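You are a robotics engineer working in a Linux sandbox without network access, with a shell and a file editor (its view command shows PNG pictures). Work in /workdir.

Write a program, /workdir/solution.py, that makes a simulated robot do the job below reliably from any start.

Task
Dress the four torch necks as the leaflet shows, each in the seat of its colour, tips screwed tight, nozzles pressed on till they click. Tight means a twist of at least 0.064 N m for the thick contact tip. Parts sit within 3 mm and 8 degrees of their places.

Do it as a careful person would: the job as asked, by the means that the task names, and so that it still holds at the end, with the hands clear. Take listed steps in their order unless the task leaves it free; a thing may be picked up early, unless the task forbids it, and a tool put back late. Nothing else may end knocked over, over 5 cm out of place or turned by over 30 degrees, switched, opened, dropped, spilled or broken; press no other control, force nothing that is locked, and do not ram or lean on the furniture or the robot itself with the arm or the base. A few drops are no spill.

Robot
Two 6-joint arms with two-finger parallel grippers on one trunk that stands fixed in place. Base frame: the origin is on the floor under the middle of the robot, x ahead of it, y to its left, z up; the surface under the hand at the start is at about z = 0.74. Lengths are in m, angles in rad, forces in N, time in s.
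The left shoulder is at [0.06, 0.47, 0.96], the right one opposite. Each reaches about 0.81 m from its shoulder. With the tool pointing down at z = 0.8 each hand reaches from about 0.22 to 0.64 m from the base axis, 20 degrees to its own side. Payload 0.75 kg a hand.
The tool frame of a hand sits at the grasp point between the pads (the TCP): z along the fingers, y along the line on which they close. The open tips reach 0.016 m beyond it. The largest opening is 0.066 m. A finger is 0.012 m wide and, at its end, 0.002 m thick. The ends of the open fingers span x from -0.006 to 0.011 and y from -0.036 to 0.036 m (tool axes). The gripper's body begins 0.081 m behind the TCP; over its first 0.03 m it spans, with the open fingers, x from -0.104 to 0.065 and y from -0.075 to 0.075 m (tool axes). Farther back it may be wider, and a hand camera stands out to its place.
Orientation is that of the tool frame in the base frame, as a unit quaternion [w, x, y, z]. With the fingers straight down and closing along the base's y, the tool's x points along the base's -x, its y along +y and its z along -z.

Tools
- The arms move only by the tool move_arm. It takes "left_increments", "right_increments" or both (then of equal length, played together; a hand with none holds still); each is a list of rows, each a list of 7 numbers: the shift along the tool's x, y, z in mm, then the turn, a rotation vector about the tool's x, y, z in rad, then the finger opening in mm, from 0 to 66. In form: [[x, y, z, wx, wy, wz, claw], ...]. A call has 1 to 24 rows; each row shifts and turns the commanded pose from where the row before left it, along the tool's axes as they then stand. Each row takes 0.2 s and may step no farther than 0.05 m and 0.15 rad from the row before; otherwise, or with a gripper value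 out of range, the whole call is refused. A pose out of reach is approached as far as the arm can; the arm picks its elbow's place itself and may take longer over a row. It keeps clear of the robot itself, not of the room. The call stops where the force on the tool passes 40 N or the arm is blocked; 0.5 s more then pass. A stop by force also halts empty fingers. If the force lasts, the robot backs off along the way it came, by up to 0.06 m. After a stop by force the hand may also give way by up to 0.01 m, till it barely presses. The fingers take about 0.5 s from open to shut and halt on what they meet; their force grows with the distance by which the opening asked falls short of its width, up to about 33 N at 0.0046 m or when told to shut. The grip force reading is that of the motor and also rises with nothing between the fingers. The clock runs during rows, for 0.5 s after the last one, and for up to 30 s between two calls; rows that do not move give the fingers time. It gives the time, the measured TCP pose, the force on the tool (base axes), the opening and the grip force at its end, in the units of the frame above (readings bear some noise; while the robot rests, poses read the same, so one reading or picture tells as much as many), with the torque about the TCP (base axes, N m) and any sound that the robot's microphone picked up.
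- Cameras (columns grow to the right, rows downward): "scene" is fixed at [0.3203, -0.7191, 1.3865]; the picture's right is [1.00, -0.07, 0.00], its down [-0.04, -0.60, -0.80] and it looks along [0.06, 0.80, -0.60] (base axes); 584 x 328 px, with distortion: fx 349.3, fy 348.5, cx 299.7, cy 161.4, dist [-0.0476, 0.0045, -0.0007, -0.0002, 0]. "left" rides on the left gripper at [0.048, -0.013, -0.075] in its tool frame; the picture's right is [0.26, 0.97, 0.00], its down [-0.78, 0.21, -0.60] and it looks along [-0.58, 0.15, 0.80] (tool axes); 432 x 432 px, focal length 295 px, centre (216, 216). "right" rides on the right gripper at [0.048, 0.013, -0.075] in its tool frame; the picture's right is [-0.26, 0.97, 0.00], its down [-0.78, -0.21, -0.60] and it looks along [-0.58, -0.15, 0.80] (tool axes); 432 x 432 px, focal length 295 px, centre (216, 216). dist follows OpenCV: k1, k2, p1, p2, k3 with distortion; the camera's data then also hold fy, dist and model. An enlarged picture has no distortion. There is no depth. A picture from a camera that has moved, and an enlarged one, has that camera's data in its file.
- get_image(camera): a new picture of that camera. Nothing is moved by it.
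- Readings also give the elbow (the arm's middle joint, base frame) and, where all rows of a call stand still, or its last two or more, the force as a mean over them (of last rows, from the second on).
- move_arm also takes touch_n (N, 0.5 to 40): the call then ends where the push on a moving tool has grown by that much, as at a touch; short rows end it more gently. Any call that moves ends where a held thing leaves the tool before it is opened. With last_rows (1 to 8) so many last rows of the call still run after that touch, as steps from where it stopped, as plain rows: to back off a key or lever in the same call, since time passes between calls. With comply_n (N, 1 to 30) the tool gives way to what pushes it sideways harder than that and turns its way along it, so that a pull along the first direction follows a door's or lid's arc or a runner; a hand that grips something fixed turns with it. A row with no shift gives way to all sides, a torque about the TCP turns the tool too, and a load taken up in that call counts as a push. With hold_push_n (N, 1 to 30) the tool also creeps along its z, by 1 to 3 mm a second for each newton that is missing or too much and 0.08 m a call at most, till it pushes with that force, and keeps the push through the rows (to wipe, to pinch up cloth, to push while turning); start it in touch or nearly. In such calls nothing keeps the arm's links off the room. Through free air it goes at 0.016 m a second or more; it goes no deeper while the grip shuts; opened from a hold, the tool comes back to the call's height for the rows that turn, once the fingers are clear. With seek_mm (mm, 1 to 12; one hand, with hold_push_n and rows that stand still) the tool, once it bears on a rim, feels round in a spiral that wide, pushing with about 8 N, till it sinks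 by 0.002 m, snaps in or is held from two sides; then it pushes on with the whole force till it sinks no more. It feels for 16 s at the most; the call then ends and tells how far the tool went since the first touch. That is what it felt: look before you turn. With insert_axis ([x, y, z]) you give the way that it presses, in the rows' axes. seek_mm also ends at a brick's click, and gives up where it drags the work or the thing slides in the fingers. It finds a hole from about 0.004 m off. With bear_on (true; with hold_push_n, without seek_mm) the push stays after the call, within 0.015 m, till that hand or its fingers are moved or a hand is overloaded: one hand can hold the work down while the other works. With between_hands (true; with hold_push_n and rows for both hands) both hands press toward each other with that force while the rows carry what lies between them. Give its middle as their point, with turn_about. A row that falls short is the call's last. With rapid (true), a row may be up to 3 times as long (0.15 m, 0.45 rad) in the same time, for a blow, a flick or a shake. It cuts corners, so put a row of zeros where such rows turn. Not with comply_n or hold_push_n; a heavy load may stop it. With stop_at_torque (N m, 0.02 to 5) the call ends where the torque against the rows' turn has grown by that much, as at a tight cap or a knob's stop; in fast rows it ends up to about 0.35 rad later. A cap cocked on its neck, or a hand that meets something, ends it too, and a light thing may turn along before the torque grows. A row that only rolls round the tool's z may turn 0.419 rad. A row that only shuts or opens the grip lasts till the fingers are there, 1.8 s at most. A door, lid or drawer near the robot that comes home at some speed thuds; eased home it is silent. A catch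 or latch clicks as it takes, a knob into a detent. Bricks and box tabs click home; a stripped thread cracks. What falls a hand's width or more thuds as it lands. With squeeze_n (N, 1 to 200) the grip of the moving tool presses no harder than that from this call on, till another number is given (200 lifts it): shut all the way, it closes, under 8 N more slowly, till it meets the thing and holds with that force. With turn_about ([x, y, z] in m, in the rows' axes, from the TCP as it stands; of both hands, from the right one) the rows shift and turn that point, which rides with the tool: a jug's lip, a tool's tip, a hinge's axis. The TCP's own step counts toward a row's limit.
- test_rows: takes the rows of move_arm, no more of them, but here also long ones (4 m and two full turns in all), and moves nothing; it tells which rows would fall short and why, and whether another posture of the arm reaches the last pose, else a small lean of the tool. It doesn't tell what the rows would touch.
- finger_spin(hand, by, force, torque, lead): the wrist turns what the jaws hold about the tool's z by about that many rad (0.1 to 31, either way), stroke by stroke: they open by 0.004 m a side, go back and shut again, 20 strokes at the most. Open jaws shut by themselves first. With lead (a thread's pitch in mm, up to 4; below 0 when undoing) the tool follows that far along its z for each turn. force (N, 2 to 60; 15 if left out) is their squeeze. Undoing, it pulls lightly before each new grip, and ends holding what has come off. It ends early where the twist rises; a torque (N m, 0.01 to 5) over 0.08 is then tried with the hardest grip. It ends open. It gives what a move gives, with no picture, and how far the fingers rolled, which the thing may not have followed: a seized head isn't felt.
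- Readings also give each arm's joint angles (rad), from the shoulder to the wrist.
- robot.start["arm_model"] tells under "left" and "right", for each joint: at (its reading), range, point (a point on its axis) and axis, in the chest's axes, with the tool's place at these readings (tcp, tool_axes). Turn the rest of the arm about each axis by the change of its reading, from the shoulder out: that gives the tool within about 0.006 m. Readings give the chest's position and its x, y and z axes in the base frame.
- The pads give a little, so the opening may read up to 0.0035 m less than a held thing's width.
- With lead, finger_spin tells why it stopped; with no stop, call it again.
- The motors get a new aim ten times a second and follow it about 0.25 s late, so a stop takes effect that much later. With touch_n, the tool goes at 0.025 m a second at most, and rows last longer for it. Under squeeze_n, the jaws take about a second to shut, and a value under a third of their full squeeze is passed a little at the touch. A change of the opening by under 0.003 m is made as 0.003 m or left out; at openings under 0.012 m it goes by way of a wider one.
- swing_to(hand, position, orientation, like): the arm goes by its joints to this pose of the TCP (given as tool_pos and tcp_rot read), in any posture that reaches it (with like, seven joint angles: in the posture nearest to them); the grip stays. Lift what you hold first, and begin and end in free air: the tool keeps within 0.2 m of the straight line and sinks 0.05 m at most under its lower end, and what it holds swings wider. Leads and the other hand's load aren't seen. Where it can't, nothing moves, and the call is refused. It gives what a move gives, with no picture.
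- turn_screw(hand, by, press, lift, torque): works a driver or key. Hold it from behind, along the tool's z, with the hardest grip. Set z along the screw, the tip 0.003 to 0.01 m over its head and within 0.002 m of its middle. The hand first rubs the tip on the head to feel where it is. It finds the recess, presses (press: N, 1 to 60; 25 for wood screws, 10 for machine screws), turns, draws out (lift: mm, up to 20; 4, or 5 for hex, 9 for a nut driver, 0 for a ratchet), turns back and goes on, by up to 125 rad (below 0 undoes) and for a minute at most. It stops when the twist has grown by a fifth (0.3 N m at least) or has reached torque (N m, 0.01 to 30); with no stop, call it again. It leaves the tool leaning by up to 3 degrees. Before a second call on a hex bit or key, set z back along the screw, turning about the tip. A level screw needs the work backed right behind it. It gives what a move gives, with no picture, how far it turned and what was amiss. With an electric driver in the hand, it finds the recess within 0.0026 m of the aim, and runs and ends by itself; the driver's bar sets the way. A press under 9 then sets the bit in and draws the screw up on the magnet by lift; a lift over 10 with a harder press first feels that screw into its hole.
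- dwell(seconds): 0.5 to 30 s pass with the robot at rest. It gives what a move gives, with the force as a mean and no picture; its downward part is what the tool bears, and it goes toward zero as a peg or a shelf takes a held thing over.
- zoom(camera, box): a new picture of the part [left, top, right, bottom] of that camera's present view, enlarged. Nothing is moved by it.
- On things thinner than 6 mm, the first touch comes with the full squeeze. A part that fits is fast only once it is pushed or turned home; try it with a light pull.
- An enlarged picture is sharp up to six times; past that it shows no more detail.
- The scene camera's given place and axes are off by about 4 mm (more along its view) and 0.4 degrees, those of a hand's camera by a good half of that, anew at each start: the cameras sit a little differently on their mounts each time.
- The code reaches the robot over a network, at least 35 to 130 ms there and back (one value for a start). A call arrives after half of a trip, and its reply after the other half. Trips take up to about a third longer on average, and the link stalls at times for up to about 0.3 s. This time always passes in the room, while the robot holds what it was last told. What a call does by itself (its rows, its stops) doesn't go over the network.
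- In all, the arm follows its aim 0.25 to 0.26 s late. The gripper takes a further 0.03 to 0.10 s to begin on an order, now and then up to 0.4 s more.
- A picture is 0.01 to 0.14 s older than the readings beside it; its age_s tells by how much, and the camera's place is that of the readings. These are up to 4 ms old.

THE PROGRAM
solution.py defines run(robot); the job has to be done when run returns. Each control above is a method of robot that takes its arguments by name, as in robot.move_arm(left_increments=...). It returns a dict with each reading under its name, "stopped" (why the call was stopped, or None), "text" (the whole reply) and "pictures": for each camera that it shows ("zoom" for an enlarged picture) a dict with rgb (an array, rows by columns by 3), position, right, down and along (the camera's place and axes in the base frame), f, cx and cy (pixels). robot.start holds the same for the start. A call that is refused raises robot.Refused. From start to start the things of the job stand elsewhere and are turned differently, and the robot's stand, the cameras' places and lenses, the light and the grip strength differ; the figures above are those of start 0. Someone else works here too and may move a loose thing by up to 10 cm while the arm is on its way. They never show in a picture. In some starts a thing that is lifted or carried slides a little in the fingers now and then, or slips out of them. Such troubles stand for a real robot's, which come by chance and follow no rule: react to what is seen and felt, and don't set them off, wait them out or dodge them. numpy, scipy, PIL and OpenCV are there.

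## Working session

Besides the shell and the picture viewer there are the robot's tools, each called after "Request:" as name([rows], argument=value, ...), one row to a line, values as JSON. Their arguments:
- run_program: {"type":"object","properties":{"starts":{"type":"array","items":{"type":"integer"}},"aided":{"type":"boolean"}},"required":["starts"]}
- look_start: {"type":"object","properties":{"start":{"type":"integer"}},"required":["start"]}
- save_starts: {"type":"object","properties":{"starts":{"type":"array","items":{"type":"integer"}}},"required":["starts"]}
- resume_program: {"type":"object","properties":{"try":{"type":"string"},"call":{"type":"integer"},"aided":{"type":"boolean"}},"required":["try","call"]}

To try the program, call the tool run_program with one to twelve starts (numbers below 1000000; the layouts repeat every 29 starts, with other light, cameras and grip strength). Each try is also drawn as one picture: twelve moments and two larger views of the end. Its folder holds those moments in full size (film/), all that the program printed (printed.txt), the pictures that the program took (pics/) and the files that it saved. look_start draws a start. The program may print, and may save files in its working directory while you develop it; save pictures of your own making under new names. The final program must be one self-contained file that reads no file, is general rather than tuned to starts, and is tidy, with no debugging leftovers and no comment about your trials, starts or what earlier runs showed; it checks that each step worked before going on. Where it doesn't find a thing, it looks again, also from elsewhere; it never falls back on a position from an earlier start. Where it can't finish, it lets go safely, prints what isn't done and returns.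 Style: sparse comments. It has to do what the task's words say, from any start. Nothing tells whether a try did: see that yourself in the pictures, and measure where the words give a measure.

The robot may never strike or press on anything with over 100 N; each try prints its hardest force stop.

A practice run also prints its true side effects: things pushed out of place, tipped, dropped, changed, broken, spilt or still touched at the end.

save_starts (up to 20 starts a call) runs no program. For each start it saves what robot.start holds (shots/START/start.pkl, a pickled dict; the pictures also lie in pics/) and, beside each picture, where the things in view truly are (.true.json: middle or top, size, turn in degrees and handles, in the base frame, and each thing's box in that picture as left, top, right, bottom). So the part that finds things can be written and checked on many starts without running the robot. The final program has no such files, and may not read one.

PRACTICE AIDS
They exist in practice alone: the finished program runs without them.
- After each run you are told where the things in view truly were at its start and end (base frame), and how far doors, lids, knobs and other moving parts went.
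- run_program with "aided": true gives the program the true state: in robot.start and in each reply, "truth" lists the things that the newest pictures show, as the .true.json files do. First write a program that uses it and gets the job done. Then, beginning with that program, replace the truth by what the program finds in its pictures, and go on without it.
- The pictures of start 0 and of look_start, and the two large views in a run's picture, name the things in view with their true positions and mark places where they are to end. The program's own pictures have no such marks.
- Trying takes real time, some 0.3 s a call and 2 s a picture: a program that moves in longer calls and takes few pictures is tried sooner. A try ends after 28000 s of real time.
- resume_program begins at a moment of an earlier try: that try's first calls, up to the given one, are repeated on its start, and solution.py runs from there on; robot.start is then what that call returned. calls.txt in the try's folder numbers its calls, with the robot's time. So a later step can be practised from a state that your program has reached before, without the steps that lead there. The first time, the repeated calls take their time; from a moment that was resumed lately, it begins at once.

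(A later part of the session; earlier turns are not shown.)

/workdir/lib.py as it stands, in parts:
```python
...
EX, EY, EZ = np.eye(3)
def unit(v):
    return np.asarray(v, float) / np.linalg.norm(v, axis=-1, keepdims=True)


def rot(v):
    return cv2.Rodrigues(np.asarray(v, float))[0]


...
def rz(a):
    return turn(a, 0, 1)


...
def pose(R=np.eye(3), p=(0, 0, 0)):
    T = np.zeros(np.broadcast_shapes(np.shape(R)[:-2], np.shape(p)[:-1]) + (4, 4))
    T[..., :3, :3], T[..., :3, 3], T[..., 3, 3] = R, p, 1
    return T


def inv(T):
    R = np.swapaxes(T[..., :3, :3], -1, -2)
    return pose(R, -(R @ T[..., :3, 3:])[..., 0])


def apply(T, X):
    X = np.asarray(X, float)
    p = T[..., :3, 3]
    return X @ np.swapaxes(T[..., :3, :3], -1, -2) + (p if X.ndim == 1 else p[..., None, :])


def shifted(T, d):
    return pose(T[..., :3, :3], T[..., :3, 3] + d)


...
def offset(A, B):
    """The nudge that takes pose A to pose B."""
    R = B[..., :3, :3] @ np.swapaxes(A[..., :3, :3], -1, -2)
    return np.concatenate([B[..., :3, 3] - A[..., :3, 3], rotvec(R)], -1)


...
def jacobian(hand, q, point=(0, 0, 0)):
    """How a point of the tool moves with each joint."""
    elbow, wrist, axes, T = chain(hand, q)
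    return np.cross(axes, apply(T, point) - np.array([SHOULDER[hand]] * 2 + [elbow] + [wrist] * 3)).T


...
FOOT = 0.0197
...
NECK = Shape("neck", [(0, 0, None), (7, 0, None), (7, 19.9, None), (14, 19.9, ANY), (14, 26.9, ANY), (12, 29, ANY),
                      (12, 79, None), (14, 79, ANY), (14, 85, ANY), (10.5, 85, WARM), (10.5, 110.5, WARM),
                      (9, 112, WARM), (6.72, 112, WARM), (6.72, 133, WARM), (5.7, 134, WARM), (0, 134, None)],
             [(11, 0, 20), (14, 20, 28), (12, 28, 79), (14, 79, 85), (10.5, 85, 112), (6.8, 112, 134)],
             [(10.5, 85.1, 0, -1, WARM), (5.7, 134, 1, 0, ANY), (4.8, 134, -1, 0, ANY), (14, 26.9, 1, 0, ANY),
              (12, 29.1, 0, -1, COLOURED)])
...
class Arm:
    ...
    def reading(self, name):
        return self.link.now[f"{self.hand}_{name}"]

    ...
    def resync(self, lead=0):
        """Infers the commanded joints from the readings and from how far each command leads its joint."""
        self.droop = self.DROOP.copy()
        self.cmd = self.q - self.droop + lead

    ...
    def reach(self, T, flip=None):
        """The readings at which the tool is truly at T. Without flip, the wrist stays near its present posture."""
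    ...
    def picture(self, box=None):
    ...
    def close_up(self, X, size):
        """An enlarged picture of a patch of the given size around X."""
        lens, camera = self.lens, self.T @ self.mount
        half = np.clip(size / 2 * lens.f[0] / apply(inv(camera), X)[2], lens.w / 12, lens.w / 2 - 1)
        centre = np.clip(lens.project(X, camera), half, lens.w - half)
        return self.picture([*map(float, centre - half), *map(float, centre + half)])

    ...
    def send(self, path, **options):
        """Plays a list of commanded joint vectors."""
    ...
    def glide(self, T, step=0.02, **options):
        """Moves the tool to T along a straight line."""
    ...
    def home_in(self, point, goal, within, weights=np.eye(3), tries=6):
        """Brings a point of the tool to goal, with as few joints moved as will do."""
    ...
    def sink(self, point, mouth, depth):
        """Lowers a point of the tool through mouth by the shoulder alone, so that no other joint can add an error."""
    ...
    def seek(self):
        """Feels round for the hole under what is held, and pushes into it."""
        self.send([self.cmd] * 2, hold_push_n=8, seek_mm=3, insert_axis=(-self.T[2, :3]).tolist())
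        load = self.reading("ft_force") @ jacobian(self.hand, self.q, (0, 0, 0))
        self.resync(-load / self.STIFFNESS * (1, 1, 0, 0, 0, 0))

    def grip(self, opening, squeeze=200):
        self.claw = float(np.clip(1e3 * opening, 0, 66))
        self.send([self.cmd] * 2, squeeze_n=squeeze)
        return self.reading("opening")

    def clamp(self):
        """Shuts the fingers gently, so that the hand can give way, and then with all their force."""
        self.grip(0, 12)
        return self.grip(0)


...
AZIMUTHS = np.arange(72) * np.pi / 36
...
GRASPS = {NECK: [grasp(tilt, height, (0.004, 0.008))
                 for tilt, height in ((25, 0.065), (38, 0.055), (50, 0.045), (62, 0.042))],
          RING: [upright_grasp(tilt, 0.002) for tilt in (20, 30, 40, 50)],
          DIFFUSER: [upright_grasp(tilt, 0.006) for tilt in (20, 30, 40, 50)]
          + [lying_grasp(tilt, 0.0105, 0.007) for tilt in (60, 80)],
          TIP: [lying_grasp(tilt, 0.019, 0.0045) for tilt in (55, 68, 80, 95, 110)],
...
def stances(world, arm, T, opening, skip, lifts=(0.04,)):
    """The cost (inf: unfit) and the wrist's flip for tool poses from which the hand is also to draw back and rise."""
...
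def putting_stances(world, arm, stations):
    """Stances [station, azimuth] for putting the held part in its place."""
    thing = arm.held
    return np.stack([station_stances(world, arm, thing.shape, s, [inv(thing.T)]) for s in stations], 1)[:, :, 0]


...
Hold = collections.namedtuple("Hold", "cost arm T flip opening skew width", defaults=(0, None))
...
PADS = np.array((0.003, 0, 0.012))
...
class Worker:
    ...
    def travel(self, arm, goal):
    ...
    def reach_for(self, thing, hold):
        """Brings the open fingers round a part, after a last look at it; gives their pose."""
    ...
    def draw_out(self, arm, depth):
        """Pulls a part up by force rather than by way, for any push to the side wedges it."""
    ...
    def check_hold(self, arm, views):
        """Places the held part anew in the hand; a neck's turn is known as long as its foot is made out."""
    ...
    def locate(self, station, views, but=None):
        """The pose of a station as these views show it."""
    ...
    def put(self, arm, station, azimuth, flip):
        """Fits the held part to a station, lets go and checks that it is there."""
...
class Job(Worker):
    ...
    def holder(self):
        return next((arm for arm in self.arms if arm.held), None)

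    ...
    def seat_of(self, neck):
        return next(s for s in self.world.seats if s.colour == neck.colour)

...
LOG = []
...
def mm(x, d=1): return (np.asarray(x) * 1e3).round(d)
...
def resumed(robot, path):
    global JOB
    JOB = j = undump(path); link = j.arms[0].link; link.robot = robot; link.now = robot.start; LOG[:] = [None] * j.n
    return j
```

```bash
cd /workdir && python - <<'E'
for s,lo,hi in ((71,402,431),(73,313,340)):
    L=[l.split() for l in open(f'runs/058_start{s}/calls.txt')]
    print(s,' '.join(f"{L[i][0]}:{L[i][3][0]}{float(L[i][1])-float(L[i-1][1]):.1f}" for i in range(lo,hi)))
E
cat src/parts.py; cat src/plan.py | sed -n 1,200p
```

```text
71 403:m4.4 404:m2.6 405:m1.2 406:g0.1 407:z0.1 408:z0.2 409:m1.2 410:m1.0 411:m1.0 412:m1.2 413:m1.0 414:m1.1 415:m1.0 416:m1.6 417:m1.0 418:m1.4 419:m6.7 420:m1.2 421:m1.3 422:m1.2 423:m1.2 424:m1.2 425:m1.6 426:g0.1 427:z0.2 428:m6.1 429:m2.2 430:m4.2 431:g0.1
73 314:z3.0 315:m5.7 316:m1.8 317:m1.2 318:g0.0 319:z0.1 320:z0.2 321:m1.3 322:m1.0 323:m0.9 324:m1.0 325:m0.9 326:m1.0 327:m1.6 328:m0.9 329:m4.1 330:m1.2 331:m1.3 332:m1.2 333:m1.3 334:m1.1 335:m1.8 336:g0.1 337:z0.0 338:m4.8 339:m4.2 340:g0.0


def fit_shape(shape, sights, place, spread, reaches, extra=None, start=0):
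    """Fits place(x) to the part's edges. A sight is a view, its camera's pose and a test for hidden points.

    Reaches are in mm. Gives the pose, the share of edge points found where expected, and their number.
    """
    x, share, count = np.zeros(len(spread)) + start, 0, 0
    for reach in reaches:
        found, T, count = [], place(x), 0
        for view, camera, hidden in sights:
            eye = camera[:3, 3]
            pixel = np.linalg.norm(apply(T, shape.length / 2 * EZ) - eye) / view.f[0]
            E = shape.edges(apply(inv(T), eye), max(0.001, 1.5 * pixel))
            if extra:
                E = np.vstack([E, extra(apply(inv(T), eye))])
            W = moved(T, E)
            seen = view.free(view.project(W[:, :3], camera), hidden is None)
            if hidden:
                seen &= ~hidden(W[:, :3], eye)
            i, uv, n = view.find_edges(W[seen], max(1.5, 1e-3 * reach / pixel), camera, False)
            found.append((view, camera, E[seen][i, :3], uv, n, max(0.6 * pixel, 2e-4, 3e-4 * reach) / pixel))
            count += seen.sum()
        if sum(len(f[2]) for f in found) < 8:
            return T, 0, count

        def residuals(y):
            P = place(y)
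            return np.concatenate([((v.project(apply(P, X), c) - uv) * n).sum(1) / s for v, c, X, uv, n, s in found])
        x, r, _ = solve(residuals, x, spread, 0, 1, 3)
        share = (np.abs(r) < 1.3).sum() / count
    return place(x), share, count


def support(fit):
    """How many more edge points a fit has found than chance would."""
    return (fit[1] - 0.35) * fit[2]


def fit_on_table(shape, T, sights, reaches=(4, 2, 1, 0.5), rolled=True):
    """Fits a part's place and turn, with its height and lean kept; a lying one is tried from several starts."""
    middle, upright = apply(T, shape.length / 2 * EZ), abs(T[2, 2]) > 0.8
    pivot = apply(T, 0.056 * EZ) if shape is NOZZLE else middle

    def fit(along, aside, yaw):
        start = pivot + along * T[:3, 2] + aside * np.cross(EZ, T[:3, 2])

        def place(x):
            return pose(rz(yaw + x[2]), start + (x[0], x[1], 0)) @ shifted(T, -pivot)
        return fit_shape(shape, sights, place, [0.006, 0.006, 1e-6 if upright else 0.3], reaches)
    yaws = (0.4, -0.4, 0.8, -0.8, 1.2, -1.2, 1.6) if shape is DIFFUSER else (-0.2, 0.2, -0.4, 0.4)
    starts = [(0, 0, 0), (-0.006, 0, 0), (0.006, 0, 0)] + [(0, 0, yaw) for yaw in yaws]
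    starts += [(0, aside, 0) for aside in (-0.006, 0.006, -0.012, 0.012)] * rolled
    return max((fit(*start) for start in starts[:1 if upright else None]), key=support)


def foot_edges(eye):
    """The outline of a neck's foot, a box with rounded edges."""
    E = box_outline((-0.0059, -0.0079, 0.001), (0.0059, 0.0079, 0.019), eye, WARM, (18, 22, 20))
    E = E[E[:, 2] < 0.0185]
    out = np.cross(E[:, 3:6], E[:, :3] - eye)
    E[:, 6:9] = out / np.linalg.norm(out, axis=1)[:, None] * np.sign((out * E[:, 6:9]).sum(1))[:, None]
    E[:, :3] += 0.001 * E[:, 6:9]
    return E[~behind_post(E[:, :3], eye, (0, 0), 0.0146, 0.0196, 0.027)]


def fit_in_hand(shape, T, views, reaches, spread=0.004, extra=None):
    """Fits a held part's pose in the tool frame; the pads keep it near their middle plane."""
    sights = [(v, v.arm.mount, lambda X, eye, v=v: behind_fingers(X, eye, v.opening)) for v in views]
    pivot = apply(T, np.clip(apply(inv(T), 0.008 * EZ)[2], 0, shape.length) * EZ)
    across = unit(np.cross(T[:3, 2], EY + 1e-6 * EX))

    def place(x):
        R = rot(x[3] * EY) @ rot(x[4] * across) @ rot(x[5] * T[:3, 2])
        return pose(p=pivot + x[:3]) @ pose(R) @ shifted(T, -pivot)

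    def fit(along=0, aside=0, swing=0):
        x, _, z = along * T[:3, 2] + aside * across
        spreads = [spread, 0.001, spread, 25 * spread, 0.04, 0.2 if extra else 1e-6]
        return fit_shape(shape, sights, place, spreads, reaches, extra, (x, 0, z, swing, 0, 0))
    fits = [fit()]
    if fits[0][1] < 0.75 and not extra:
        slides, swing = (np.arange(-0.03, 0.007, 0.006), 0.2) if shape is NECK else ((-0.005, 0, 0.005), 0.35)
        fits += map(fit, *combinations(slides, (-0.005, 0, 0.005), (-swing, 0, swing)))
    return max(fits, key=lambda f: f[1] - 0.002 * np.sum((offset(T, f[0]) * (250, 250, 250, 5, 5, 5)) ** 2))


class Stack:
    """The upper end of a neck with what is on it, to be fitted as one."""

    length = 0.24

    def __init__(self, parts):
        self.parts = [(t.shape, pose(p=LEVELS[t.shape][2] * EZ)) for t in parts]

    def edges(self, eye, pitch):
        E = []
        for shape, T in self.parts:
            own = moved(T, shape.edges(eye - T[:3, 3], pitch))
            hidden = [other.covers(P, own[:, :3], eye) for other, P in self.parts if other is not shape]
            E.append(own[~np.any(hidden + [own[:, 2] < 0.078], 0)])
        return np.vstack(E)


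class Socket:
    """The mouth of an empty seat and its label, in the frame of a neck that stands in it."""

    length = 2 * FOOT

    @staticmethod
    def edges(eye, pitch):
        mouth, label = FOOT * EZ, LABELS[0] - SEATS[0] + FOOT * EZ
        return np.vstack([rect_edge(mouth, 0.0075, 0.0097, DARK, 14, 16), rect_edge(label, 0.0076, 0.0201, DARK, 6, 16),
                          rect_edge(label, 0.0057, 0.0182, BRIGHT, 6, 16)])


def fit_shifted(shape, T, sights, spread, reaches=(3, 1.5, 0.8, 0.5)):
    """Fits a place near T, from several starts; the farther off a fit ends, the more edges it has to find."""
    across = unit(np.cross(T[:3, 3] - sights[0][1][:3, 3], EZ))
    starts = [0, -0.0025 * across, 0.0025 * across, -0.0018 * EZ, 0.0018 * EZ]
    fits = [fit_shape(shape, sights, lambda x: shifted(T, x), spread, reaches, start=start) for start in starts]
    return max(fits, key=lambda fit: fit[1] - 0.003 * np.sum(((fit[0] - T)[:3, 3] / spread) ** 2))


def fit_askew(shape, base, heights, sights):
    """Fits a part that hangs on the neck at base, starting from these heights and from a lean to each side."""
    def fit(height, lean, side):
        def place(x):
            return base @ pose(rot(x[3] * EX + x[4] * EY), x[:3] + (height + 0.005) * EZ) @ pose(p=-0.005 * EZ)
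        start = np.array((0, 0, 0, np.cos(side), np.sin(side))) * lean
        return fit_shape(shape, sights, place, [0.005] * 3 + [0.6] * 2, (4, 2, 1, 0.5), start=start)
    return max(map(fit, *combinations(heights, (0.1, 0.4, 0.9), range(6))), key=support)


def find_foot(T, view):
    """Turns a held neck about its length until its foot matches the picture."""
    def match(P):
        E = moved(P, foot_edges(apply(inv(P), view.arm.mount[:3, 3])))
        i, uv, n = view.find_edges(E, 5, view.arm.mount, False)
        return np.exp(-((view.project(E[i, :3], view.arm.mount) - uv) * n).sum(1) ** 2 / 18).sum() / (len(E) + 1)
    return max(T @ pose(rz(np.arange(0, np.pi, 0.07))), key=match)


def sight(world, view, skip=()):
    """A view with its camera's pose and a test for the points of the world that it cannot show."""
    tool, held = view.T @ inv(view.arm.mount), view.arm.held

    def hidden(X, eye):
        out = world.hidden(X, eye, skip) | behind_fingers(apply(inv(tool), X), apply(inv(tool), eye), view.opening)
        return out | held.shape.covers(tool @ held.T, X, eye) if held else out
    return view, view.T, hidden


def room(world, arm, q, opening=None, held=None, skip=(), floor=TABLE):
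    """How much more room than needed the arm, and what it holds, has at each joint vector."""
    T = arm.model(q)
    P, keep = gripper_shell(arm.hand, arm.claw / 1e3 if opening is None else opening)
    keep = keep * (1 - 2 * world.daring)
    if held is not None:
        P, keep = np.vstack([P, apply(held.T, held.shape.shell)]), np.pad(keep, (0, len(held.shape.shell)))
    elbow, wrist = (apply(arm.base(arm.errors), p) for p in chain(arm.hand, q)[:2])
    forearm = np.linspace(elbow, wrist, 7, axis=-2)
    return np.minimum((world.gaps(apply(T, P), skip, floor) - keep).min(-1),
                      world.gaps(forearm, skip, within=0.08).min(-1) - 0.05)


def deck_gap(T):
    beyond = np.maximum(apply(T, BALLS[:, :3])[..., ::2] - DECK_EDGE, 0)
    return (np.linalg.norm(beyond, axis=-1) - BALLS[:, 3]).min(-1)


def clear_of_trunk(hand, q):
    wrist, T = chain(hand, q)[1::2]
    P = np.concatenate([wrist[..., None, :], apply(T, [(-0.1, 0, -0.11), (0.06, 0, -0.08), (0, 0, 0)])], -2)
    return (P[..., 0] > 0.17).all(-1) & (deck_gap(T) > 0)


def exits(arm, q):
    """Postures a little away from q, higher or drawn back, the nearest first."""
    T, lifted = arm.model(q), [q - a * np.eye(6)[1] for a in (0, 0.1, 0.2, 0.35, 0.5)]
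    moves = (0, 0.05), (0, 0.1), (0, 0.17), (0.04, 0), (0.04, 0.06), (0.05, 0.13), (0.1, 0.05), (0.1, 0.15)
    drawn = [arm.reach(shifted(backed(T, back), up * EZ), np.sign(q[4])) for back, up in moves]
    drawn = [p for p in drawn if ease(p) > 0.1 and np.abs(p - q).max() < 1]
    return sorted(lifted + drawn, key=lambda p: np.abs(p - q).sum())


def route(world, arm, start, goal, margin=0.012):
    """Joint vectors that lead the arm clear of everything to goal, or None. On the way it keeps above all loose parts.

    Where an end has less room than the margin, the room has to grow with the distance from it.
    """
    ends = np.array([start, goal])

    def room_at(q):
        return np.minimum(room(world, arm, q, held=arm.held, floor=TABLE + 0.025), deck_gap(fk(arm.hand, q)) + margin)
    tight = room_at(ends) - 0.001

    @functools.cache
    def clear(a, b, growth):
        path = between(arm.hand, a, b, 0.012, 0.09)
        away = [np.abs(offset(fk(arm.hand, q), fk(arm.hand, path)) * (1, 1, 1, 0.1, 0.1, 0.1)).sum(1) for q in ends]
        need = np.minimum(margin, np.min(tight[:, None] + growth * np.array(away), 0))
        return all((room_at(path[k::4]) >= need[k::4]).all() for k in range(min(4, len(path))))

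    pairs = sorted(itertools.product(exits(arm, start), exits(arm, goal)), key=lambda pair: np.abs(ends - pair).sum())
    for growth, raised, (p, q) in itertools.product((0.15, 0.06, 0.015), (0, 0.3, 0.6), pairs):
        middle = (p + q) / 2 - raised * np.eye(6)[1]
        # The wrist passes its straight posture with all other joints at rest.
        over = [np.where(np.arange(6) == 4, 0.3 * np.sign(end[4]), middle) for end in (p, q) if p[4] * q[4] < 0]
        stops = [tuple(s) for s in [start, p] + (over or [middle] * (raised > 0)) + [q, goal]]
        legs = list(zip(stops, stops[1:]))
        if all(clear(a, b, growth) for a, b in legs[-1:] + legs[:-1]):
            return [np.array(b) for a, b in legs if a != b] or [goal]
    return None


def widest(world, arm, poses, flip, openings, skip):
    """The widest of these openings that leaves the fingers room at all the poses."""
    q = arm.reach(np.array(poses), flip)
    return max(openings, key=lambda o: min(room(world, arm, q, o, None, skip, TABLE - 0.001).min(), 0.0015) + 1e-3 * o)


def viewpoints(arm, target, distances, slants):
    """Joint vectors from which the camera has the target ahead of the fingertips, and the slant of each view."""
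    turns = np.arange(0, 6.28, 0.4)
    distance, slant, side, spin, flip = combinations(distances, slants, turns, turns, (1, -1))
    R = aim(side, slant, spin)
    q = arm.reach(pose(R @ rx(-0.25), target - distance[:, None] * R[..., 2]) @ inv(arm.mount), flip)
    ok = ease(q) > 0.4
    ok[ok] = clear_of_trunk(arm.hand, q[ok])
    return q[ok], slant[ok]


def grasp(tilt, height, pad):
    """The tool's pose in a part's frame: leaned by tilt from straight down, its point pad (x, z) on the axis."""
    R = aim(0, np.radians(tilt))
    return pose(R, height * EZ - R @ (pad[0], 0, pad[1]))


def upright_grasp(tilt, lowest):
    """A grasp of a short standing part, with the fingertips at a given height."""
    t = np.radians(tilt)
    return grasp(tilt, lowest + 0.004 * np.cos(t) + 0.006 * np.sin(t), (0.005, 0.012))


def lying_grasp(tilt, height, below):
    """A grasp of a lying part, with the fingertips a given way below its axis."""
    lean = np.radians(abs(90 - tilt))
    return grasp(tilt, height, (0.003, 0.016 - (below - 0.005 * np.sin(lean)) / np.cos(lean)))


AZIMUTHS = np.arange(72) * np.pi / 36
FINGERTIP = np.array((0.0034, 0, 0.016))
GRASPS = {NECK: [grasp(tilt, height, (0.004, 0.008))
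                 for tilt, height in ((25, 0.065), (38, 0.055), (50, 0.045), (62, 0.042))],
          RING: [upright_grasp(tilt, 0.002) for tilt in (20, 30, 40, 50)],
          DIFFUSER: [upright_grasp(tilt, 0.006) for tilt in (20, 30, 40, 50)]
          + [lying_grasp(tilt, 0.0105, 0.007) for tilt in (60, 80)],
          TIP: [lying_grasp(tilt, 0.019, 0.0045) for tilt in (55, 68, 80, 95, 110)],
          NOZZLE: [lying_grasp(tilt, 0.028, 0.011) for tilt in (55, 68, 80, 95, 110)]}
GRIPPED = {NECK: 0.0232, RING: 0.0283, DIFFUSER: 0.0188, TIP: 0.0108, NOZZLE: 0.0271}
# Heights of a part's lower end above the neck's: just clear of it, starting to fit closely, and at rest.
LEVELS = {NECK: (FOOT, FOOT, 0), RING: (0.134, 0.112, 0.085), DIFFUSER: (0.134, 0.134, 0.112),
          TIP: (0.134, 0.134, 0.1255), NOZZLE: (0.16, 0.131, 0.095)}


def fitted_on(station, shape):
    return Thing(shape, shifted(station.T, LEVELS[shape][2] * EZ), station)


def stances(world, arm, T, opening, skip, lifts=(0.04,)):
    """The cost (inf: unfit) and the wrist's flip for tool poses from which the hand is also to draw back and rise."""
    shape, T = T.shape[:-2], T.reshape(-1, 4, 4)
    lowest = apply(T, fingertips(opening))[..., 2].min(-1)
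    costs, least = np.full((2, len(T)), np.inf), 0.08 - 0.07 * world.daring
    for cost, flip in zip(costs, (1, -1)):
        i = np.flatnonzero((ease(arm.reach(T, flip)) > least) & (lowest > TABLE + 0.0005))
        qs = np.array([arm.reach(P, flip) for P in [T[i], backed(T[i], 0.04)] + [shifted(T[i], h * EZ) for h in lifts]])
        easy, space = ease(qs).min(0), np.full(len(i), 0.009)
        ok = (easy > least) & clear_of_trunk(arm.hand, qs).all(0) & (np.ptp(qs, axis=0).max(-1) < 1)
        for q in qs:
            for k in np.array_split(np.flatnonzero(ok), ok.sum() // 300 + 1) if ok.any() else ():
                space[k] = np.minimum(space[k], room(world, arm, q[k], opening, None, skip, TABLE - 0.008))
            ok &= space > 0
        twist = np.abs(qs[0, ok]) @ (0, 0, 0, 0.05, 0, 0.02)
        cost[i[ok]] = 0.2 / (easy[ok] + 0.08 - least) + 0.003 / (space[ok] + 0.001) + twist - 0.5
    return costs.min(0).reshape(shape), (1 - 2 * costs.argmin(0)).reshape(shape)


def direct_grasps(shape, P):
    """Tool poses [grasp, turn] at a part that rests at P, by the grasps with which it can be put in its place."""
    turns = AZIMUTHS[::2] if abs(P[2, 2]) > 0.3 else np.array([0, -0.1, 0.1])
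    return P @ pose(rz(turns)) @ np.array(GRASPS[shape])[:, None]


def taking_costs(world, arms, thing, P):
    """The cost [arm, grasp] of taking a part from the table, were it to rest at P."""
    T = direct_grasps(thing.shape, P)
    return np.array([stances(world, arm, T, 2 * thing.shape.radius + 0.007, [thing])[0].min(-1) for arm in arms])


def station_stances(world, arm, shape, station, grasps, azimuths=AZIMUTHS):
    """Stances [grasp, azimuth] at a part that is in its place on a station."""
    clear, _, rest = LEVELS[shape]
    T = station.T @ pose(rz(azimuths), rest * EZ) @ np.array(grasps)[:, None]
    skip = [t for t in world.stack(station) if t.shape is shape]
    return stances(world, arm, T, 2 * shape.radius + 0.009, skip, ((clear - rest) / 2, clear - rest + 0.015))


def putting_stances(world, arm, stations):
    """Stances [station, azimuth] for putting the held part in its place."""
    thing = arm.held
    return np.stack([station_stances(world, arm, thing.shape, s, [inv(thing.T)]) for s in stations], 1)[:, :, 0]


def holds_at(thing, turns, sways, spots, depth):
    """Tool poses whose fingertips are a given depth beyond these spots of a part's axis, and a cost for each."""
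    headings = np.arctan2(thing.T[1, 2], thing.T[0, 2]) + turns
    leans = np.linspace(-1.14, 1.14, 49 if thing.upright else 25)
    heading, lean, sway, spot = combinations(headings, leans, sways, spots)
    R = ry(np.pi - lean)
    edge = np.column_stack([0.0034 + np.clip(0.0075 * lean, -0.003, 0.003), 0 * lean, np.full(len(lean), 0.016)])
    p = np.outer(depth / 2 * np.tan(lean), EX) - depth * EZ - (R @ edge[..., None])[..., 0]
    T = pose(rz(heading) @ rx(sway), apply(thing.T, np.outer(spot, EZ))) @ pose(R, p)
    return T, np.abs(sway) + 0.3 * np.abs(lean) + 20 * np.abs(spot - np.median(spots))


def loose_holds(thing):
    """Other ways to grip a part on the table: tool poses, their costs, the opening, the skew and the width held."""
    shape, r, width = thing.shape, thing.shape.posts[:, 0].max(), GRIPPED[thing.shape]
    if thing.upright:
        for depth in (0.003, 0.0045, 0.006):
            T, cost = holds_at(thing, AZIMUTHS[::2], (0, -0.15, 0.15), [shape.length], depth)
            yield T, cost + 200 * (0.006 - depth), 2 * r + 0.006, 0, width
        return
    spots = {TIP: (0.013, 0.018, 0.023), NOZZLE: (0.006, 0.015, 0.028, 0.035, 0.042), NECK: (0.045, 0.065)}
    spots = spots.get(shape, [shape.length / 2])
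    for skew in (0, -0.35, 0.35, -0.7, 0.7):
        T, cost = holds_at(thing, skew + AZIMUTHS[::36], (0, -0.15, 0.15, -0.3, 0.3), spots, max(0.0035, 0.45 * r))
        yield T, cost + 2 * skew ** 2, 2 * r / np.cos(skew) + 0.01 * abs(np.tan(skew)) + 0.006, skew, width
    if shape in (TIP, DIFFUSER):
        for skew in (0, -0.15, 0.15):
            T, cost = holds_at(thing, skew + AZIMUTHS[18::36], [0], [shape.length / 2], 0.0035)
            yield T, cost + 0.4 + 3 * abs(skew), shape.length + 0.008, skew, shape.length - 0.001


Hold = collections.namedtuple("Hold", "cost arm T flip opening skew width", defaults=(0, None))


def best_hold(world, arms, thing, noise=np.zeros):
    holds = []
```

```bash
cd /workdir && ls runs/059_start71/*.pkl | grep state; grep -n "PUT\|TAKE" runs/059_start71/notes.txt | tail -12 | cut -c1-120; cat > r5.py <<'E'

def run(robot):
    try:
        job = resumed(robot, STATE); arm = job.holder(); arm.resync(); thing = arm.held
        rng = np.random.default_rng(SEED)
        seat = job.seat_of(thing)
        job.check_hold(arm, [arm.picture()])
        costs, flips = putting_stances(job.world, arm, [seat]); j = costs[0].argmin(); azimuth, flip = AZIMUTHS[j], flips[0, j]
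        base = seat.T
        def at(h, R=np.eye(3)): return base @ pose(R @ rz(azimuth), h * EZ) @ inv(thing.T)
        def foot(): return (arm.T @ thing.T)[:3, 3]
        def depth(): return 1e3 * (base[2, 3] + FOOT - foot()[2])
        def lean(): return np.degrees((arm.T @ thing.T)[:2, 2]).round(1)
        def say(tag): print('   ', tag, 'depth %.1f' % depth(), 'xy', mm(foot()[:2] - base[:2, 3]), 'lean', lean(), 'F', arm.reading('ft_force'), 'op', arm.reading('opening'))
        def unload(): arm.glide(arm.T, force=0 * EZ)
        def reseek():
            unload(); arm.seek(); say('reseek')
        def push():
            T = shifted(arm.T, (base[2, 3] - foot()[2]) * EZ)
            for f in (0, 3, 7):
                arm.glide(T, 0.008, force=-f * EZ, point=thing.T[:3, 3])
                if depth() > 17.7: break
            say('push %d' % f)
        def rock():
            P = arm.T @ thing.T; X = P[:3, 3]
            for k, d in enumerate(ROCK):
                T = pose(rot(d), X + (base[2, 3] - X[2]) * EZ) @ shifted(P, -X) @ inv(thing.T)
                arm.glide(T, 0.008, force=-2 * EZ, point=thing.T[:3, 3])
                if depth() > 17.7: break
            say('rock %d' % k)
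        job.travel(arm, arm.reach(at(FOOT + 0.015), flip))
        for n in range(N):
            arm.glide(at(FOOT + 0.007))
            views, before = [arm.picture(), arm.close_up(apply(base, FOOT * EZ), 0.06)], thing.T
            job.check_hold(arm, views); azimuth += np.pi * (before[:3, 0] @ thing.T[:3, 0] < 0); base = job.locate(seat, views)
            a = rng.uniform(0, 6.28); t = np.radians(rng.uniform(*TILT)); R = rot(t * np.array((np.cos(a), np.sin(a), 0)))
            print(n, 'turn known', thing.turn_known, 'moved in hand', (offset(before, thing.T) * [1e3, 1e3, 1e3, 57.3, 57.3, 57.3]).round(1), 'lean', np.degrees(R[:2, 2]).round(1))
            try:
                arm.glide(at(FOOT + 0.005, R)); point = thing.T[:3, 3]
                arm.sink(point, apply(base, FOOT * EZ), 0.005); say('sink')
                if depth() < 8: arm.seek(); say('seek')
                if depth() > 3.5:
                    for remedy in ORDER[n % len(ORDER)]:
                        if depth() > 16: break
                        dict(s=reseek, p=push, r=rock)[remedy]()
                    unload()
                    c = len(LOG); job.draw_out(arm, depth() / 1e3); say('out in %d' % (len(LOG) - c))
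            except Setback as e:
                say('SETBACK ' + str(e)[:60])
                if arm.slipped: break
                job.draw_out(arm, depth() / 1e3)
    except Exception: traceback.print_exc(file=sys.stdout)
    print('cpu %.0f' % time.process_time(), 'calls', len(LOG))
ROCK = 0.06 * np.array([(1, 0, 0), (0, 1, 0), (-1, 0, 0), (0, -1, 0), (0, 0, 0)])
STATE = '/workdir/runs/059_start71/state0408.pkl'; SEED = 0; N = 24; TILT = (3, 7); ORDER = ['psr', 'prs']
E
```

```text
runs/059_start71/state0105.pkl
runs/059_start71/state0128.pkl
runs/059_start71/state0156.pkl
runs/059_start71/state0217.pkl
runs/059_start71/state0245.pkl
runs/059_start71/state0269.pkl
runs/059_start71/state0296.pkl
runs/059_start71/state0306.pkl
runs/059_start71/state0329.pkl
runs/059_start71/state0339.pkl
runs/059_start71/state0361.pkl
runs/059_start71/state0372.pkl
runs/059_start71/state0394.pkl
runs/059_start71/state0408.pkl
runs/059_start71/state0429.pkl
runs/059_start71/state0441.pkl
runs/059_start71/state0463.pkl
runs/059_start71/state0478.pkl
runs/059_start71/state0498.pkl
78:#296 549 TAKE white neck [-25. 245. 811.] left cost 0.0 tilt 25 az -90 op 33 skew 0.0 q [-15  35  90 -32  56  92]
83:#308 572 PUT white neck the white seat left az 0 q [-27  56  49 -27  78  88]
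91:#329 594 TAKE green neck [-95. 245. 811.] left cost 0.0 tilt 50 az -125 op 33 skew 0.0 q [ -9  46  87 -46  83 136]
96:#341 609 PUT green neck the holder left az 280 q [ -44   48   75   36   96 -139]
102:#361 638 TAKE green neck [-95. 245. 811.] left cost 0.0 tilt 50 az -130 op 33 skew 0.0 q [-10  48  83 -43  86 137]
107:#374 660 PUT green neck the holder left az 95 q [-11  34 114  81 -31 -47]
113:#394 686 TAKE green neck [-25. 245. 811.] left cost 0.0 tilt 50 az 45 op 33 skew 0.0 q [ -43   44   90   59   66 -12
118:#410 709 PUT green neck the green seat left az 0 q [-49  65  44  -6  26   4]
127:#429 736 TAKE red neck [ 45. 245. 811.] left cost 0.0 tilt 38 az 5 op 33 skew 0.0 q [-28  37  94  52  29 -80]
132:#443 755 PUT red neck the red seat left az 0 q [-43  57  52 -13  40  18]
141:#463 780 TAKE blue neck [-165.  245.  811.] left cost 0.0 tilt 50 az -35 op 33 skew 0.0 q [-32  20 149   2 -35  -3]
146:#480 803 PUT blue neck the blue seat left az 180 q [-52  52  70  62  46 -97]
```

```bash
cd /workdir && ./mk r5.py
```

```text
(no output)
```

Request:
resume_program(try="059_start71", call=408)

```text
start 71: the program ran to its end; ended at 807 s after 71 calls; force stops 0; side effects: tn neck3 is still touched; picture: runs/060_start71/film.png
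truly, at the start (base frame, m): white torch neck middle [0.5, 0.265, 0.811], turned -70.0 degrees; insulator ring middle [0.366, 0.383, 0.745], turned 33.0 degrees; gas diffuser middle [0.611, 0.003, 0.749], turned -115.0 degrees; blue torch neck middle [0.36, 0.265, 0.811], turned -125.0 degrees; insulator ring middle [0.41, 0.19, 0.745], turned -10.0 degrees; gas diffuser middle [0.296, 0.074, 0.749], turned -64.0 degrees; red torch neck middle [0.57, 0.265, 0.811], turned -30.0 degrees; insulator ring middle [0.62, 0.082, 0.745], turned -18.0 degrees; gas diffuser middle [0.534, -0.216, 0.749], turned -92.0 degrees; green torch neck middle [0.43, 0.265, 0.811], turned -90.0 degrees; insulator ring middle [0.352, -0.037, 0.745], turned -80.0 degrees; gas diffuser middle [0.605, -0.232, 0.749], turned 86.0 degrees; thick contact tip middle [0.3, -0.01, 0.746], turned -63.0 degrees; wide gas nozzle middle [0.442, -0.134, 0.754], turned 165.0 degrees; thick contact tip middle [0.361, -0.155, 0.746], turned 164.0 degrees; wide gas nozzle middle [0.462, 0.0, 0.754], turned -170.0 degrees
truly, at the end (base frame, m): white torch neck middle [0.525, 0.128, 0.819], turned -90.0 degrees; insulator ring middle [0.366, 0.383, 0.745], turned 33.0 degrees; gas diffuser middle [0.329, 0.188, 0.749], turned -113.0 degrees; blue torch neck middle [0.36, 0.265, 0.811], turned -125.0 degrees; insulator ring middle [0.41, 0.19, 0.745], turned -10.0 degrees; gas diffuser middle [0.296, 0.074, 0.749], turned -64.0 degrees; red torch neck middle [0.57, 0.265, 0.811], turned -30.0 degrees; insulator ring middle [0.35, 0.088, 0.745], turned -17.0 degrees; gas diffuser middle [0.534, -0.216, 0.749], turned -92.0 degrees; green torch neck middle [0.523, -0.093, 0.827], turned 90.0 degrees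; insulator ring middle [0.352, -0.037, 0.745], turned -80.0 degrees; gas diffuser middle [0.605, -0.232, 0.749], turned 86.0 degrees; thick contact tip middle [0.3, -0.01, 0.746], turned -63.0 degrees; wide gas nozzle middle [0.469, 0.386, 0.754], turned -150.0 degrees; thick contact tip middle [0.319, 0.142, 0.746], turned 17.0 degrees; wide gas nozzle middle [0.362, -0.249, 0.754], turned 91.0 degrees
0 turn known True moved in hand [ 0.4  0.  -0.2  0.   0.4 -0. ] lean [-3.1  2.7]
    sink depth 0.2 xy [-0.3 -1.1] lean [-3.5  2.6] F [-3.3, 3.1, 0.6] op 0.0231
    seek depth 19.5 xy [ 4.1 -3. ] lean [-4.3  3.6] F [-0.2, 0.4, 1.8] op 0.0231
    out in 3 depth -22.2 xy [11.2 -8.6] lean [-6.6  5.3] F [5.8, -6.1, -6.1] op 0.0231
1 turn known True moved in hand [ 4.2 -0.4 -5.8 -2.3  9.5 -2.4] lean [ 0.8 -3. ]
    sink depth 0.4 xy [ 0.7 -0.2] lean [ 0.5 -3.2] F [-4.3, 2.4, -0.2] op 0.0231
    seek depth 18.5 xy [-1.2 -0.1] lean [-0.9 -1.9] F [-2.1, 0.1, 1.7] op 0.0231
    SETBACK the green neck sticks depth 6.7 xy [ 2.1 -3.8] lean [-2.  -1.7] F [12.9, -8.7, -21.8] op 0.0231
2 turn known True moved in hand [ 2.3  0.1 -4.  -1.1  5.9 -0.4] lean [-6.1 -2.6]
    sink depth 0.2 xy [0.7 0.2] lean [-6.1 -3. ] F [-3.7, 4.8, 2.0] op 0.0231
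    seek depth 16.8 xy [ 5.3 -3.5] lean [-7.4  2.8] F [-3.5, 4.1, 1.9] op 0.0231
    SETBACK the green neck sticks depth 15.9 xy [ 5.9 -3.9] lean [-7.4  2.8] F [2.7, -4.1, -22.4] op 0.0231
Traceback (most recent call last):
  File "solution.py", line 2717, in run
    c = len(LOG); job.draw_out(arm, depth() / 1e3); say('out in %d' % (len(LOG) - c))
                  ~~~~~~~~~~~~^^^^^^^^^^^^^^^^^^^^
  File "solution.py", line 1887, in draw_out
    raise Setback(f"the {arm.held} sticks")
<run_path>.Setback: the green neck sticks

During handling of the above exception, another exception occurred:

Traceback (most recent call last):
  File "solution.py", line 2721, in run
    job.draw_out(arm, depth() / 1e3)
    ~~~~~~~~~~~~^^^^^^^^^^^^^^^^^^^^
  File "solution.py", line 1887, in draw_out
    raise Setback(f"the {arm.held} sticks")
<run_path>.Setback: the green neck sticks
cpu 2 calls 479
```

```bash
cd /workdir && python - <<'E'
import re
for run,key in (('042_start29','-4.9]'),('055_start66','-7.8]'),('047_start32','-12.4]'),('047_start41','-2.9]')):
    N=open(f'runs/{run}/notes.txt').read().splitlines()
    i=[k for k,l in enumerate(N) if 'seek' in l and key in l][0]; n=int(N[i].split()[0][1:])
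    print('==',run); print('\n'.join(l[:150] for l in N[i-1:i+5]))
    last=0
    for l in open(f'runs/{run}/moves.txt').read().splitlines():
        if l.startswith('#'): last=int(l.split()[0][1:])
        if n-1<=last<=n+6: print(re.sub(r"\{'hold.*?\}",'',l)[:330 if l[0]!='#' else 170])
E
```

```text
== 042_start29
#266 486   sink [ 1.1  0.3 -2.3] F [-6.5, 7.3, 1.6] op 0.023
#267 493   seek [ 3.2 -4.  -4.9] F [-0.4, 1.2, 1.0]
#270 494   hand neck 0.88/637 [ -2.6   0.2   1.6  -4.  -62.6   2.9] 
#271 494   hand neck 0.80/734 [  0.    0.    0.  -21.8   0.6 -31.6] yaw 94.3
#271 494   locate target 0.50/74 [-0.1 -0.4  0. ]
#271 494 !! SETBACK out of reach < follow glide put next_neck persist
#266 486.0 l n2 p [  0.1 -36.5 833. ] q [-45.5  52.6  58.1  -4.5  33.1   4.2] F [-6.5, 7.3, 1.6] M [0.08, 0.15, -0.09] op 0.023 32.3  
#267 493.1 l n2 p [  1.3 -39.3 828. ] q [-45.6  52.9  59.6  -5.1  29.4   5.7] F [-0.4, 1.2, 1.0] M [-0.02, 0.09, -0.12] op 0.023 31.9  stopped in row 2 (left hand): it sa
    left joints allow a turn about the tool's z of: [2.967, -3.142] | the left tool went since the first touch: [0.0008, -0.002, -0.0051] | stopped in row 2 (left hand): it sank and bears again, or is held from two sides; the commanded pose is now the measured one
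#268 494.3 l n3 p [ -1.9 -34.4 829.4] q [-45.5  52.7  58.2  -4.6  33.9   4.2] F [3.1, -2.8, -8.7] M [-0.13, -0.19, -0.21] op 0.0232 32.7  
#272 496.8 l n5 p [ -7.6 -28.2 833.1] q [-45.5  52.3  56.8  -3.7  39.5   2.9] F [13.0, -14.0, -14.5] M [-0.05, -0.08, 0.01] op 0.0232 32.3  
== 055_start66
#202 420   sink [-1.   1.9 -0.9] F [-7.6, 5.2, -0.2] op 0.023
#203 432   seek [ 1.1 -0.8 -7.8] F [1.9, -1.9, -0.4]
#207 437   letgo [   0. -108.  752.] err [-0.9  2.3  4. ] op 0.0232 clicks 0
#211 441   locate target 0.58/176 [ 0.3 -0.8 -0.1]
#211 441   confirm green neck 0.92/911 proud 0.41 home True
#211 441 TAKE red neck [ 45. 245. 811.] left cost 0.0 tilt 38 az -90 op 33 skew 0.0 q [ -4  46  77 -41  62 105]
#202 419.8 l n2 p [  -0.6 -103.9  828. ] q [-36.6  71.   28.7 -48.9  61.9  76.2] F [-7.6, 5.2, -0.2] M [0.02, -0.09, 0.06] op 0.023 31.1  
#203 432.4 l n2 p [   0.2 -104.   820.1] q [-36.5  71.2  30.  -50.1  60.5  78.1] F [1.9, -1.9, -0.4] M [0.01, -0.09, -0.06] op 0.023 30.5  
    left hand out of reach, approached as far as the arm can: row 2 (row 2: joint 2 at its end (1 is at the shoulder); short by 0.0 m and 0.0 rad) | left joints allow a turn about the tool's z of: [1.571, -0.349]
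#204 433.2 l n3 p [   0.2 -104.   820. ] q [-36.5  71.2  30.  -50.1  60.5  78.1] F [1.4, -1.9, 0.4] M [-0.01, -0.05, 0.0] op 0.023 30.6  
#205 434.4 l n3 p [   0.1 -103.3  813.3] q [-36.5  70.9  32.  -51.   59.   79.6] F [14.5, -11.8, 0.4] M [-0.04, -0.07, -0.35] op 0.023 31.0  
#206 435.7 l n3 p [  -0.2 -103.   813.2] q [-36.5  70.8  32.2 -50.7  59.   79.5] F [10.6, -9.0, 1.8] M [-0.32, -0.39, -0.11] op 0.023 30.5  
#207 436.7 l n2 p [  -1.4 -101.8  813.3] q [-36.7  69.1  35.4 -51.   57.4  80.6] F [22.1, -20.1, -10.7] M [-0.21, -0.43, -0.32] op 0.0232 31.3  
#208 438.8 l n2 p [  -1.9 -101.8  813.3] q [-36.7  69.3  35.1 -51.   57.7  80.6] F [-5.5, 5.2, 1.7] M [-0.06, -0.05, 0.04] op 0.0382 0.0 {'squeeze_n': 200} 
#209 440.6 l n6 p [  1.  -65.7 849.4] q [-33.6  59.4  47.7 -52.2  58.7  84.3] F [11.0, -7.2, -2.4] M [0.07, -0.02, 0.07] op 0.0382 0.1  
== 047_start32
#238 357   sink [ 1.6  0.4 -1.4] F [-8.3, 8.8, -0.1] op 0.0234
#239 360   seek [  2.9  -3.2 -12.4] F [-1.1, 1.9, 2.8]
#243 365   letgo [  0. -36. 752.] err [ 4.7 -3.7  5.1] op 0.0234 clicks 0
#247 368   locate target 0.51/75 [-0.2 -0.1  0. ]
#247 368   confirm red neck 0.78/890 proud 0.19 home True
#247 368 TAKE blue neck [-165.  245.  811.] left cost 0.0 tilt 50 az -35 op 33 skew 0.0 q [-34  20 150   2 -39   1]
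#238 356.7 l n2 p [  1.7 -37.9 833.8] q [-47.   53.5  55.4   4.7  36.1  -3.9] F [-8.3, 8.8, -0.1] M [0.0, 0.01, -0.04] op 0.0234 23.5  
#239 360.5 l n2 p [  3.3 -39.9 821.4] q [-47.   54.5  56.6   5.2  32.4  -4.2] F [-1.1, 1.9, 2.8] M [-0.05, -0.01, 0.02] op 0.0234 23.9  stopped in row 2 (left hand): it s
    left joints allow a turn about the tool's z of: [3.142, -2.967] | the left tool went since the first touch: [-0.0008, 0.0012, -0.0126] | stopped in row 2 (left hand): it sank and bears again, or is held from two sides; the commanded pose is now the measured one
#240 361.6 l n3 p [  3.6 -39.9 821.3] q [-47.   54.5  56.7   5.2  32.2  -4.3] F [-5.0, 5.7, 8.8] M [0.15, 0.27, 0.02] op 0.0234 23.4  
#241 362.6 l n2 p [  3.8 -40.  821.2] q [-47.1  54.5  56.7   5.4  32.1  -4.6] F [-3.8, 5.7, 13.2] M [0.13, 0.2, -0.01] op 0.0234 23.4  
#242 363.6 l n2 p [  4.2 -39.9 820.6] q [-47.   54.6  56.7   5.5  32.   -4.7] F [-7.5, 7.3, 15.5] M [0.19, 0.08, 0.02] op 0.0234 23.4  
#243 364.7 l n3 p [  3.9 -39.9 820.5] q [-47.   54.6  56.7   5.2  32.   -4.5] F [2.1, -4.0, 2.5] M [0.11, 0.01, 0.0] op 0.0234 23.3  
#244 365.7 l n2 p [  3.9 -40.  820.6] q [-47.   54.6  56.6   5.2  32.1  -4.4] F [1.3, -1.3, 1.0] M [0.08, 0.04, 0.02] op 0.0383 0.0 {'squeeze_n': 200} 
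#245 367.7 l n7 p [-16.7 -20.8 852.2] q [-47.2  45.7  67.5   5.6  30.7  -4.5] F [8.8, -7.5, -1.6] M [0.06, 0.09, 0.0] op 0.0383 0.0  
== 047_start41
#650 1178   sink [ 1.5 -1.1  1.3] F [-4.8, 6.1, 4.7] op 0.0252
#651 1194   seek [-0.3 -0.6 -2.9] F [0.2, -3.3, 7.3]
#654 1196   hand neck 0.52/666 [ -6.4   1.6   2.2 -15.8 -83.5  10.2] 
#655 1196   hand neck 0.52/738 [ -0.2  -0.   -0.6  -8.3  -8.3 -13.1] yaw -174.1
#655 1196   locate target 0.95/20 [-0.3 -0.6 -0. ]
#664 1208   sink [ 1.2 -0.7  0.4] F [-2.9, 3.4, 8.0] op 0.0244
#650 1177.6 l n2 p [ -0.5  33.6 857.6] q [-49.1  45.6  65.5  33.3  46.8 -57.5] F [-4.8, 6.1, 4.7] M [0.15, 0.16, 0.03] op 0.0252 23.6  
#651 1194.3 l n2 p [ -2.5  33.9 854.6] q [-49.1  44.6  68.6  35.1  43.4 -58.6] F [0.2, -3.3, 7.3] M [0.17, 0.08, 0.13] op 0.0244 24.4  
    left joints allow a turn about the tool's z of: [4.014, -1.92] | the left tool went since the first touch: [-0.0022, 0.0002, -0.0027]
#652 1195.5 l n3 p [ -5.4  35.2 853.9] q [-49.3  45.7  65.5  32.3  48.1 -58.1] F [-3.9, 3.8, 2.7] M [-0.24, -0.08, -0.03] op 0.0244 23.9  
#656 1200.0 l n5 p [ -1.9  38.6 854.2] q [-46.8  45.8  63.5  22.6  49.  -45.1] F [-5.0, 4.5, 0.6] M [-0.04, -0.09, 0.0] op 0.0244 24.0  
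#657 1201.2 l n3 p [  0.   36.4 854.3] q [-46.9  46.5  62.1  22.5  49.8 -45.1] F [-6.0, 7.9, 4.3] M [0.15, 0.06, 0.03] op 0.0244 23.4  
```

```bash
cd /workdir && cat > r5.py <<'E'

def run(robot):
    try:
        job = resumed(robot, STATE); arm = job.holder(); arm.resync(); thing = arm.held
        rng = np.random.default_rng(SEED)
        seat = job.seat_of(thing)
        job.check_hold(arm, [arm.picture()])
        costs, flips = putting_stances(job.world, arm, [seat]); j = costs[0].argmin(); azimuth, flip = AZIMUTHS[j], flips[0, j]
        job.put(arm, seat, azimuth, flip)
        base = seat.T
        G = None
        radial = unit((base[:3, 3] - arm.shoulder) * (1, 1, 0)); side = np.cross(EZ, radial)
        def foot(): return (arm.T @ thing.T)[:3, 3]
        def depth(): return 1e3 * (T0[2, 3] + FOOT - arm.T[2, 3])
        def say(tag):
            d = arm.T[:3, 3] - T0[:3, 3]; F = np.array(arm.reading('ft_force'))
            print('   ', tag, 'depth %.1f' % depth(), 'tcp r/t %.1f %.1f' % (1e3 * d @ radial, 1e3 * d @ side), 'F %.0f %.0f %.0f' % (F @ radial, F @ side, F[2]))
        def level(T, dz=0): return shifted(T, (arm.T[2, 3] - T[2, 3] + dz) * EZ)
        def push():
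            T = shifted(arm.T, (T0[2, 3] - arm.T[2, 3]) * EZ)
            for f in (0, 3, 7):
                arm.glide(T, 0.008, force=-f * EZ, point=thing.T[:3, 3])
                if depth() > 17.7: break
            say('push %d' % f)
        def A():
            for k, r in enumerate((0, -0.002, 0.002, 0)):
                arm.glide(level(shifted(P, r * radial), -0.002), force=-5 * EZ); say('A%d' % k)
                if depth() > 16: break
        def B():
            for k, r in enumerate((0, -0.002, 0.002, 0)):
                arm.glide(level(shifted(P, r * radial)), force=0 * EZ); say(' centred')
                arm.seek(); say('B%d' % k)
                if depth() > 16: break
        T0 = None
        for n in range(N):
            if T0 is None:
                T = thing.T @ pose(rz(AZIMUTHS)) @ GRASPS[NECK][2]
                c, f = stances(job.world, arm, T, 0.037, [thing]); k = c.argmin()
                Tg = job.reach_for(thing, Hold(0, arm, T[k], f[k], 0.037))
                job.world.things.remove(thing); place = thing.T; thing.T = inv(Tg) @ thing.T
            else:
                arm.held = None; arm.grip(0.031); arm.glide(Tg); arm.home_in(PADS, apply(Tg, PADS), 0.001, tries=3)
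            arm.width = arm.clamp(); arm.held = thing; T0 = arm.T
            for i in range(6):
                if depth() < 7.5: break
                arm.glide(shifted(T0, (0.013 + 0.0015 * i) * EZ), force=1 * EZ)
            a = rng.choice([0, 0, np.pi, 0.7, -0.7, 1.57]); off = rng.uniform(0.003, 0.0045) * (np.cos(a) * radial + np.sin(a) * side)
            P = shifted(T0, rng.normal(0, 0.0008, 3) * (1, 1, 0))
            print(n, 'a %.1f' % a, 'plan err', mm((P - T0)[:2, 3] @ np.array([radial, side])[:, :2].T))
            try:
                arm.glide(level(shifted(T0, off)), force=0 * EZ); say('start')
                arm.send([arm.cmd] * 8, hold_push_n=8, insert_axis=(-arm.T[2, :3]).tolist())
                load = arm.reading("ft_force") @ jacobian(arm.hand, arm.q, (0, 0, 0)); arm.resync(-load / arm.STIFFNESS * (1, 1, 0, 0, 0, 0))
                say('pressed')
                for remedy in ORDER[n % len(ORDER)]:
                    if depth() > 16: break
                    dict(p=push, A=A, B=B)[remedy]()
                arm.glide(arm.T, force=0 * EZ)
                if depth() < 13: print('stuck'); break
            except Setback as e:
                say('SETBACK ' + str(e)[:60]); break
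    except Exception: traceback.print_exc(file=sys.stdout)
    print('cpu %.0f' % time.process_time(), 'calls', len(LOG))
STATE = '/workdir/runs/059_start71/state0408.pkl'; SEED = 0; N = 14; ORDER = ['pAB', 'pBA']
E
./mk r5.py
```

```text
(no output)
```

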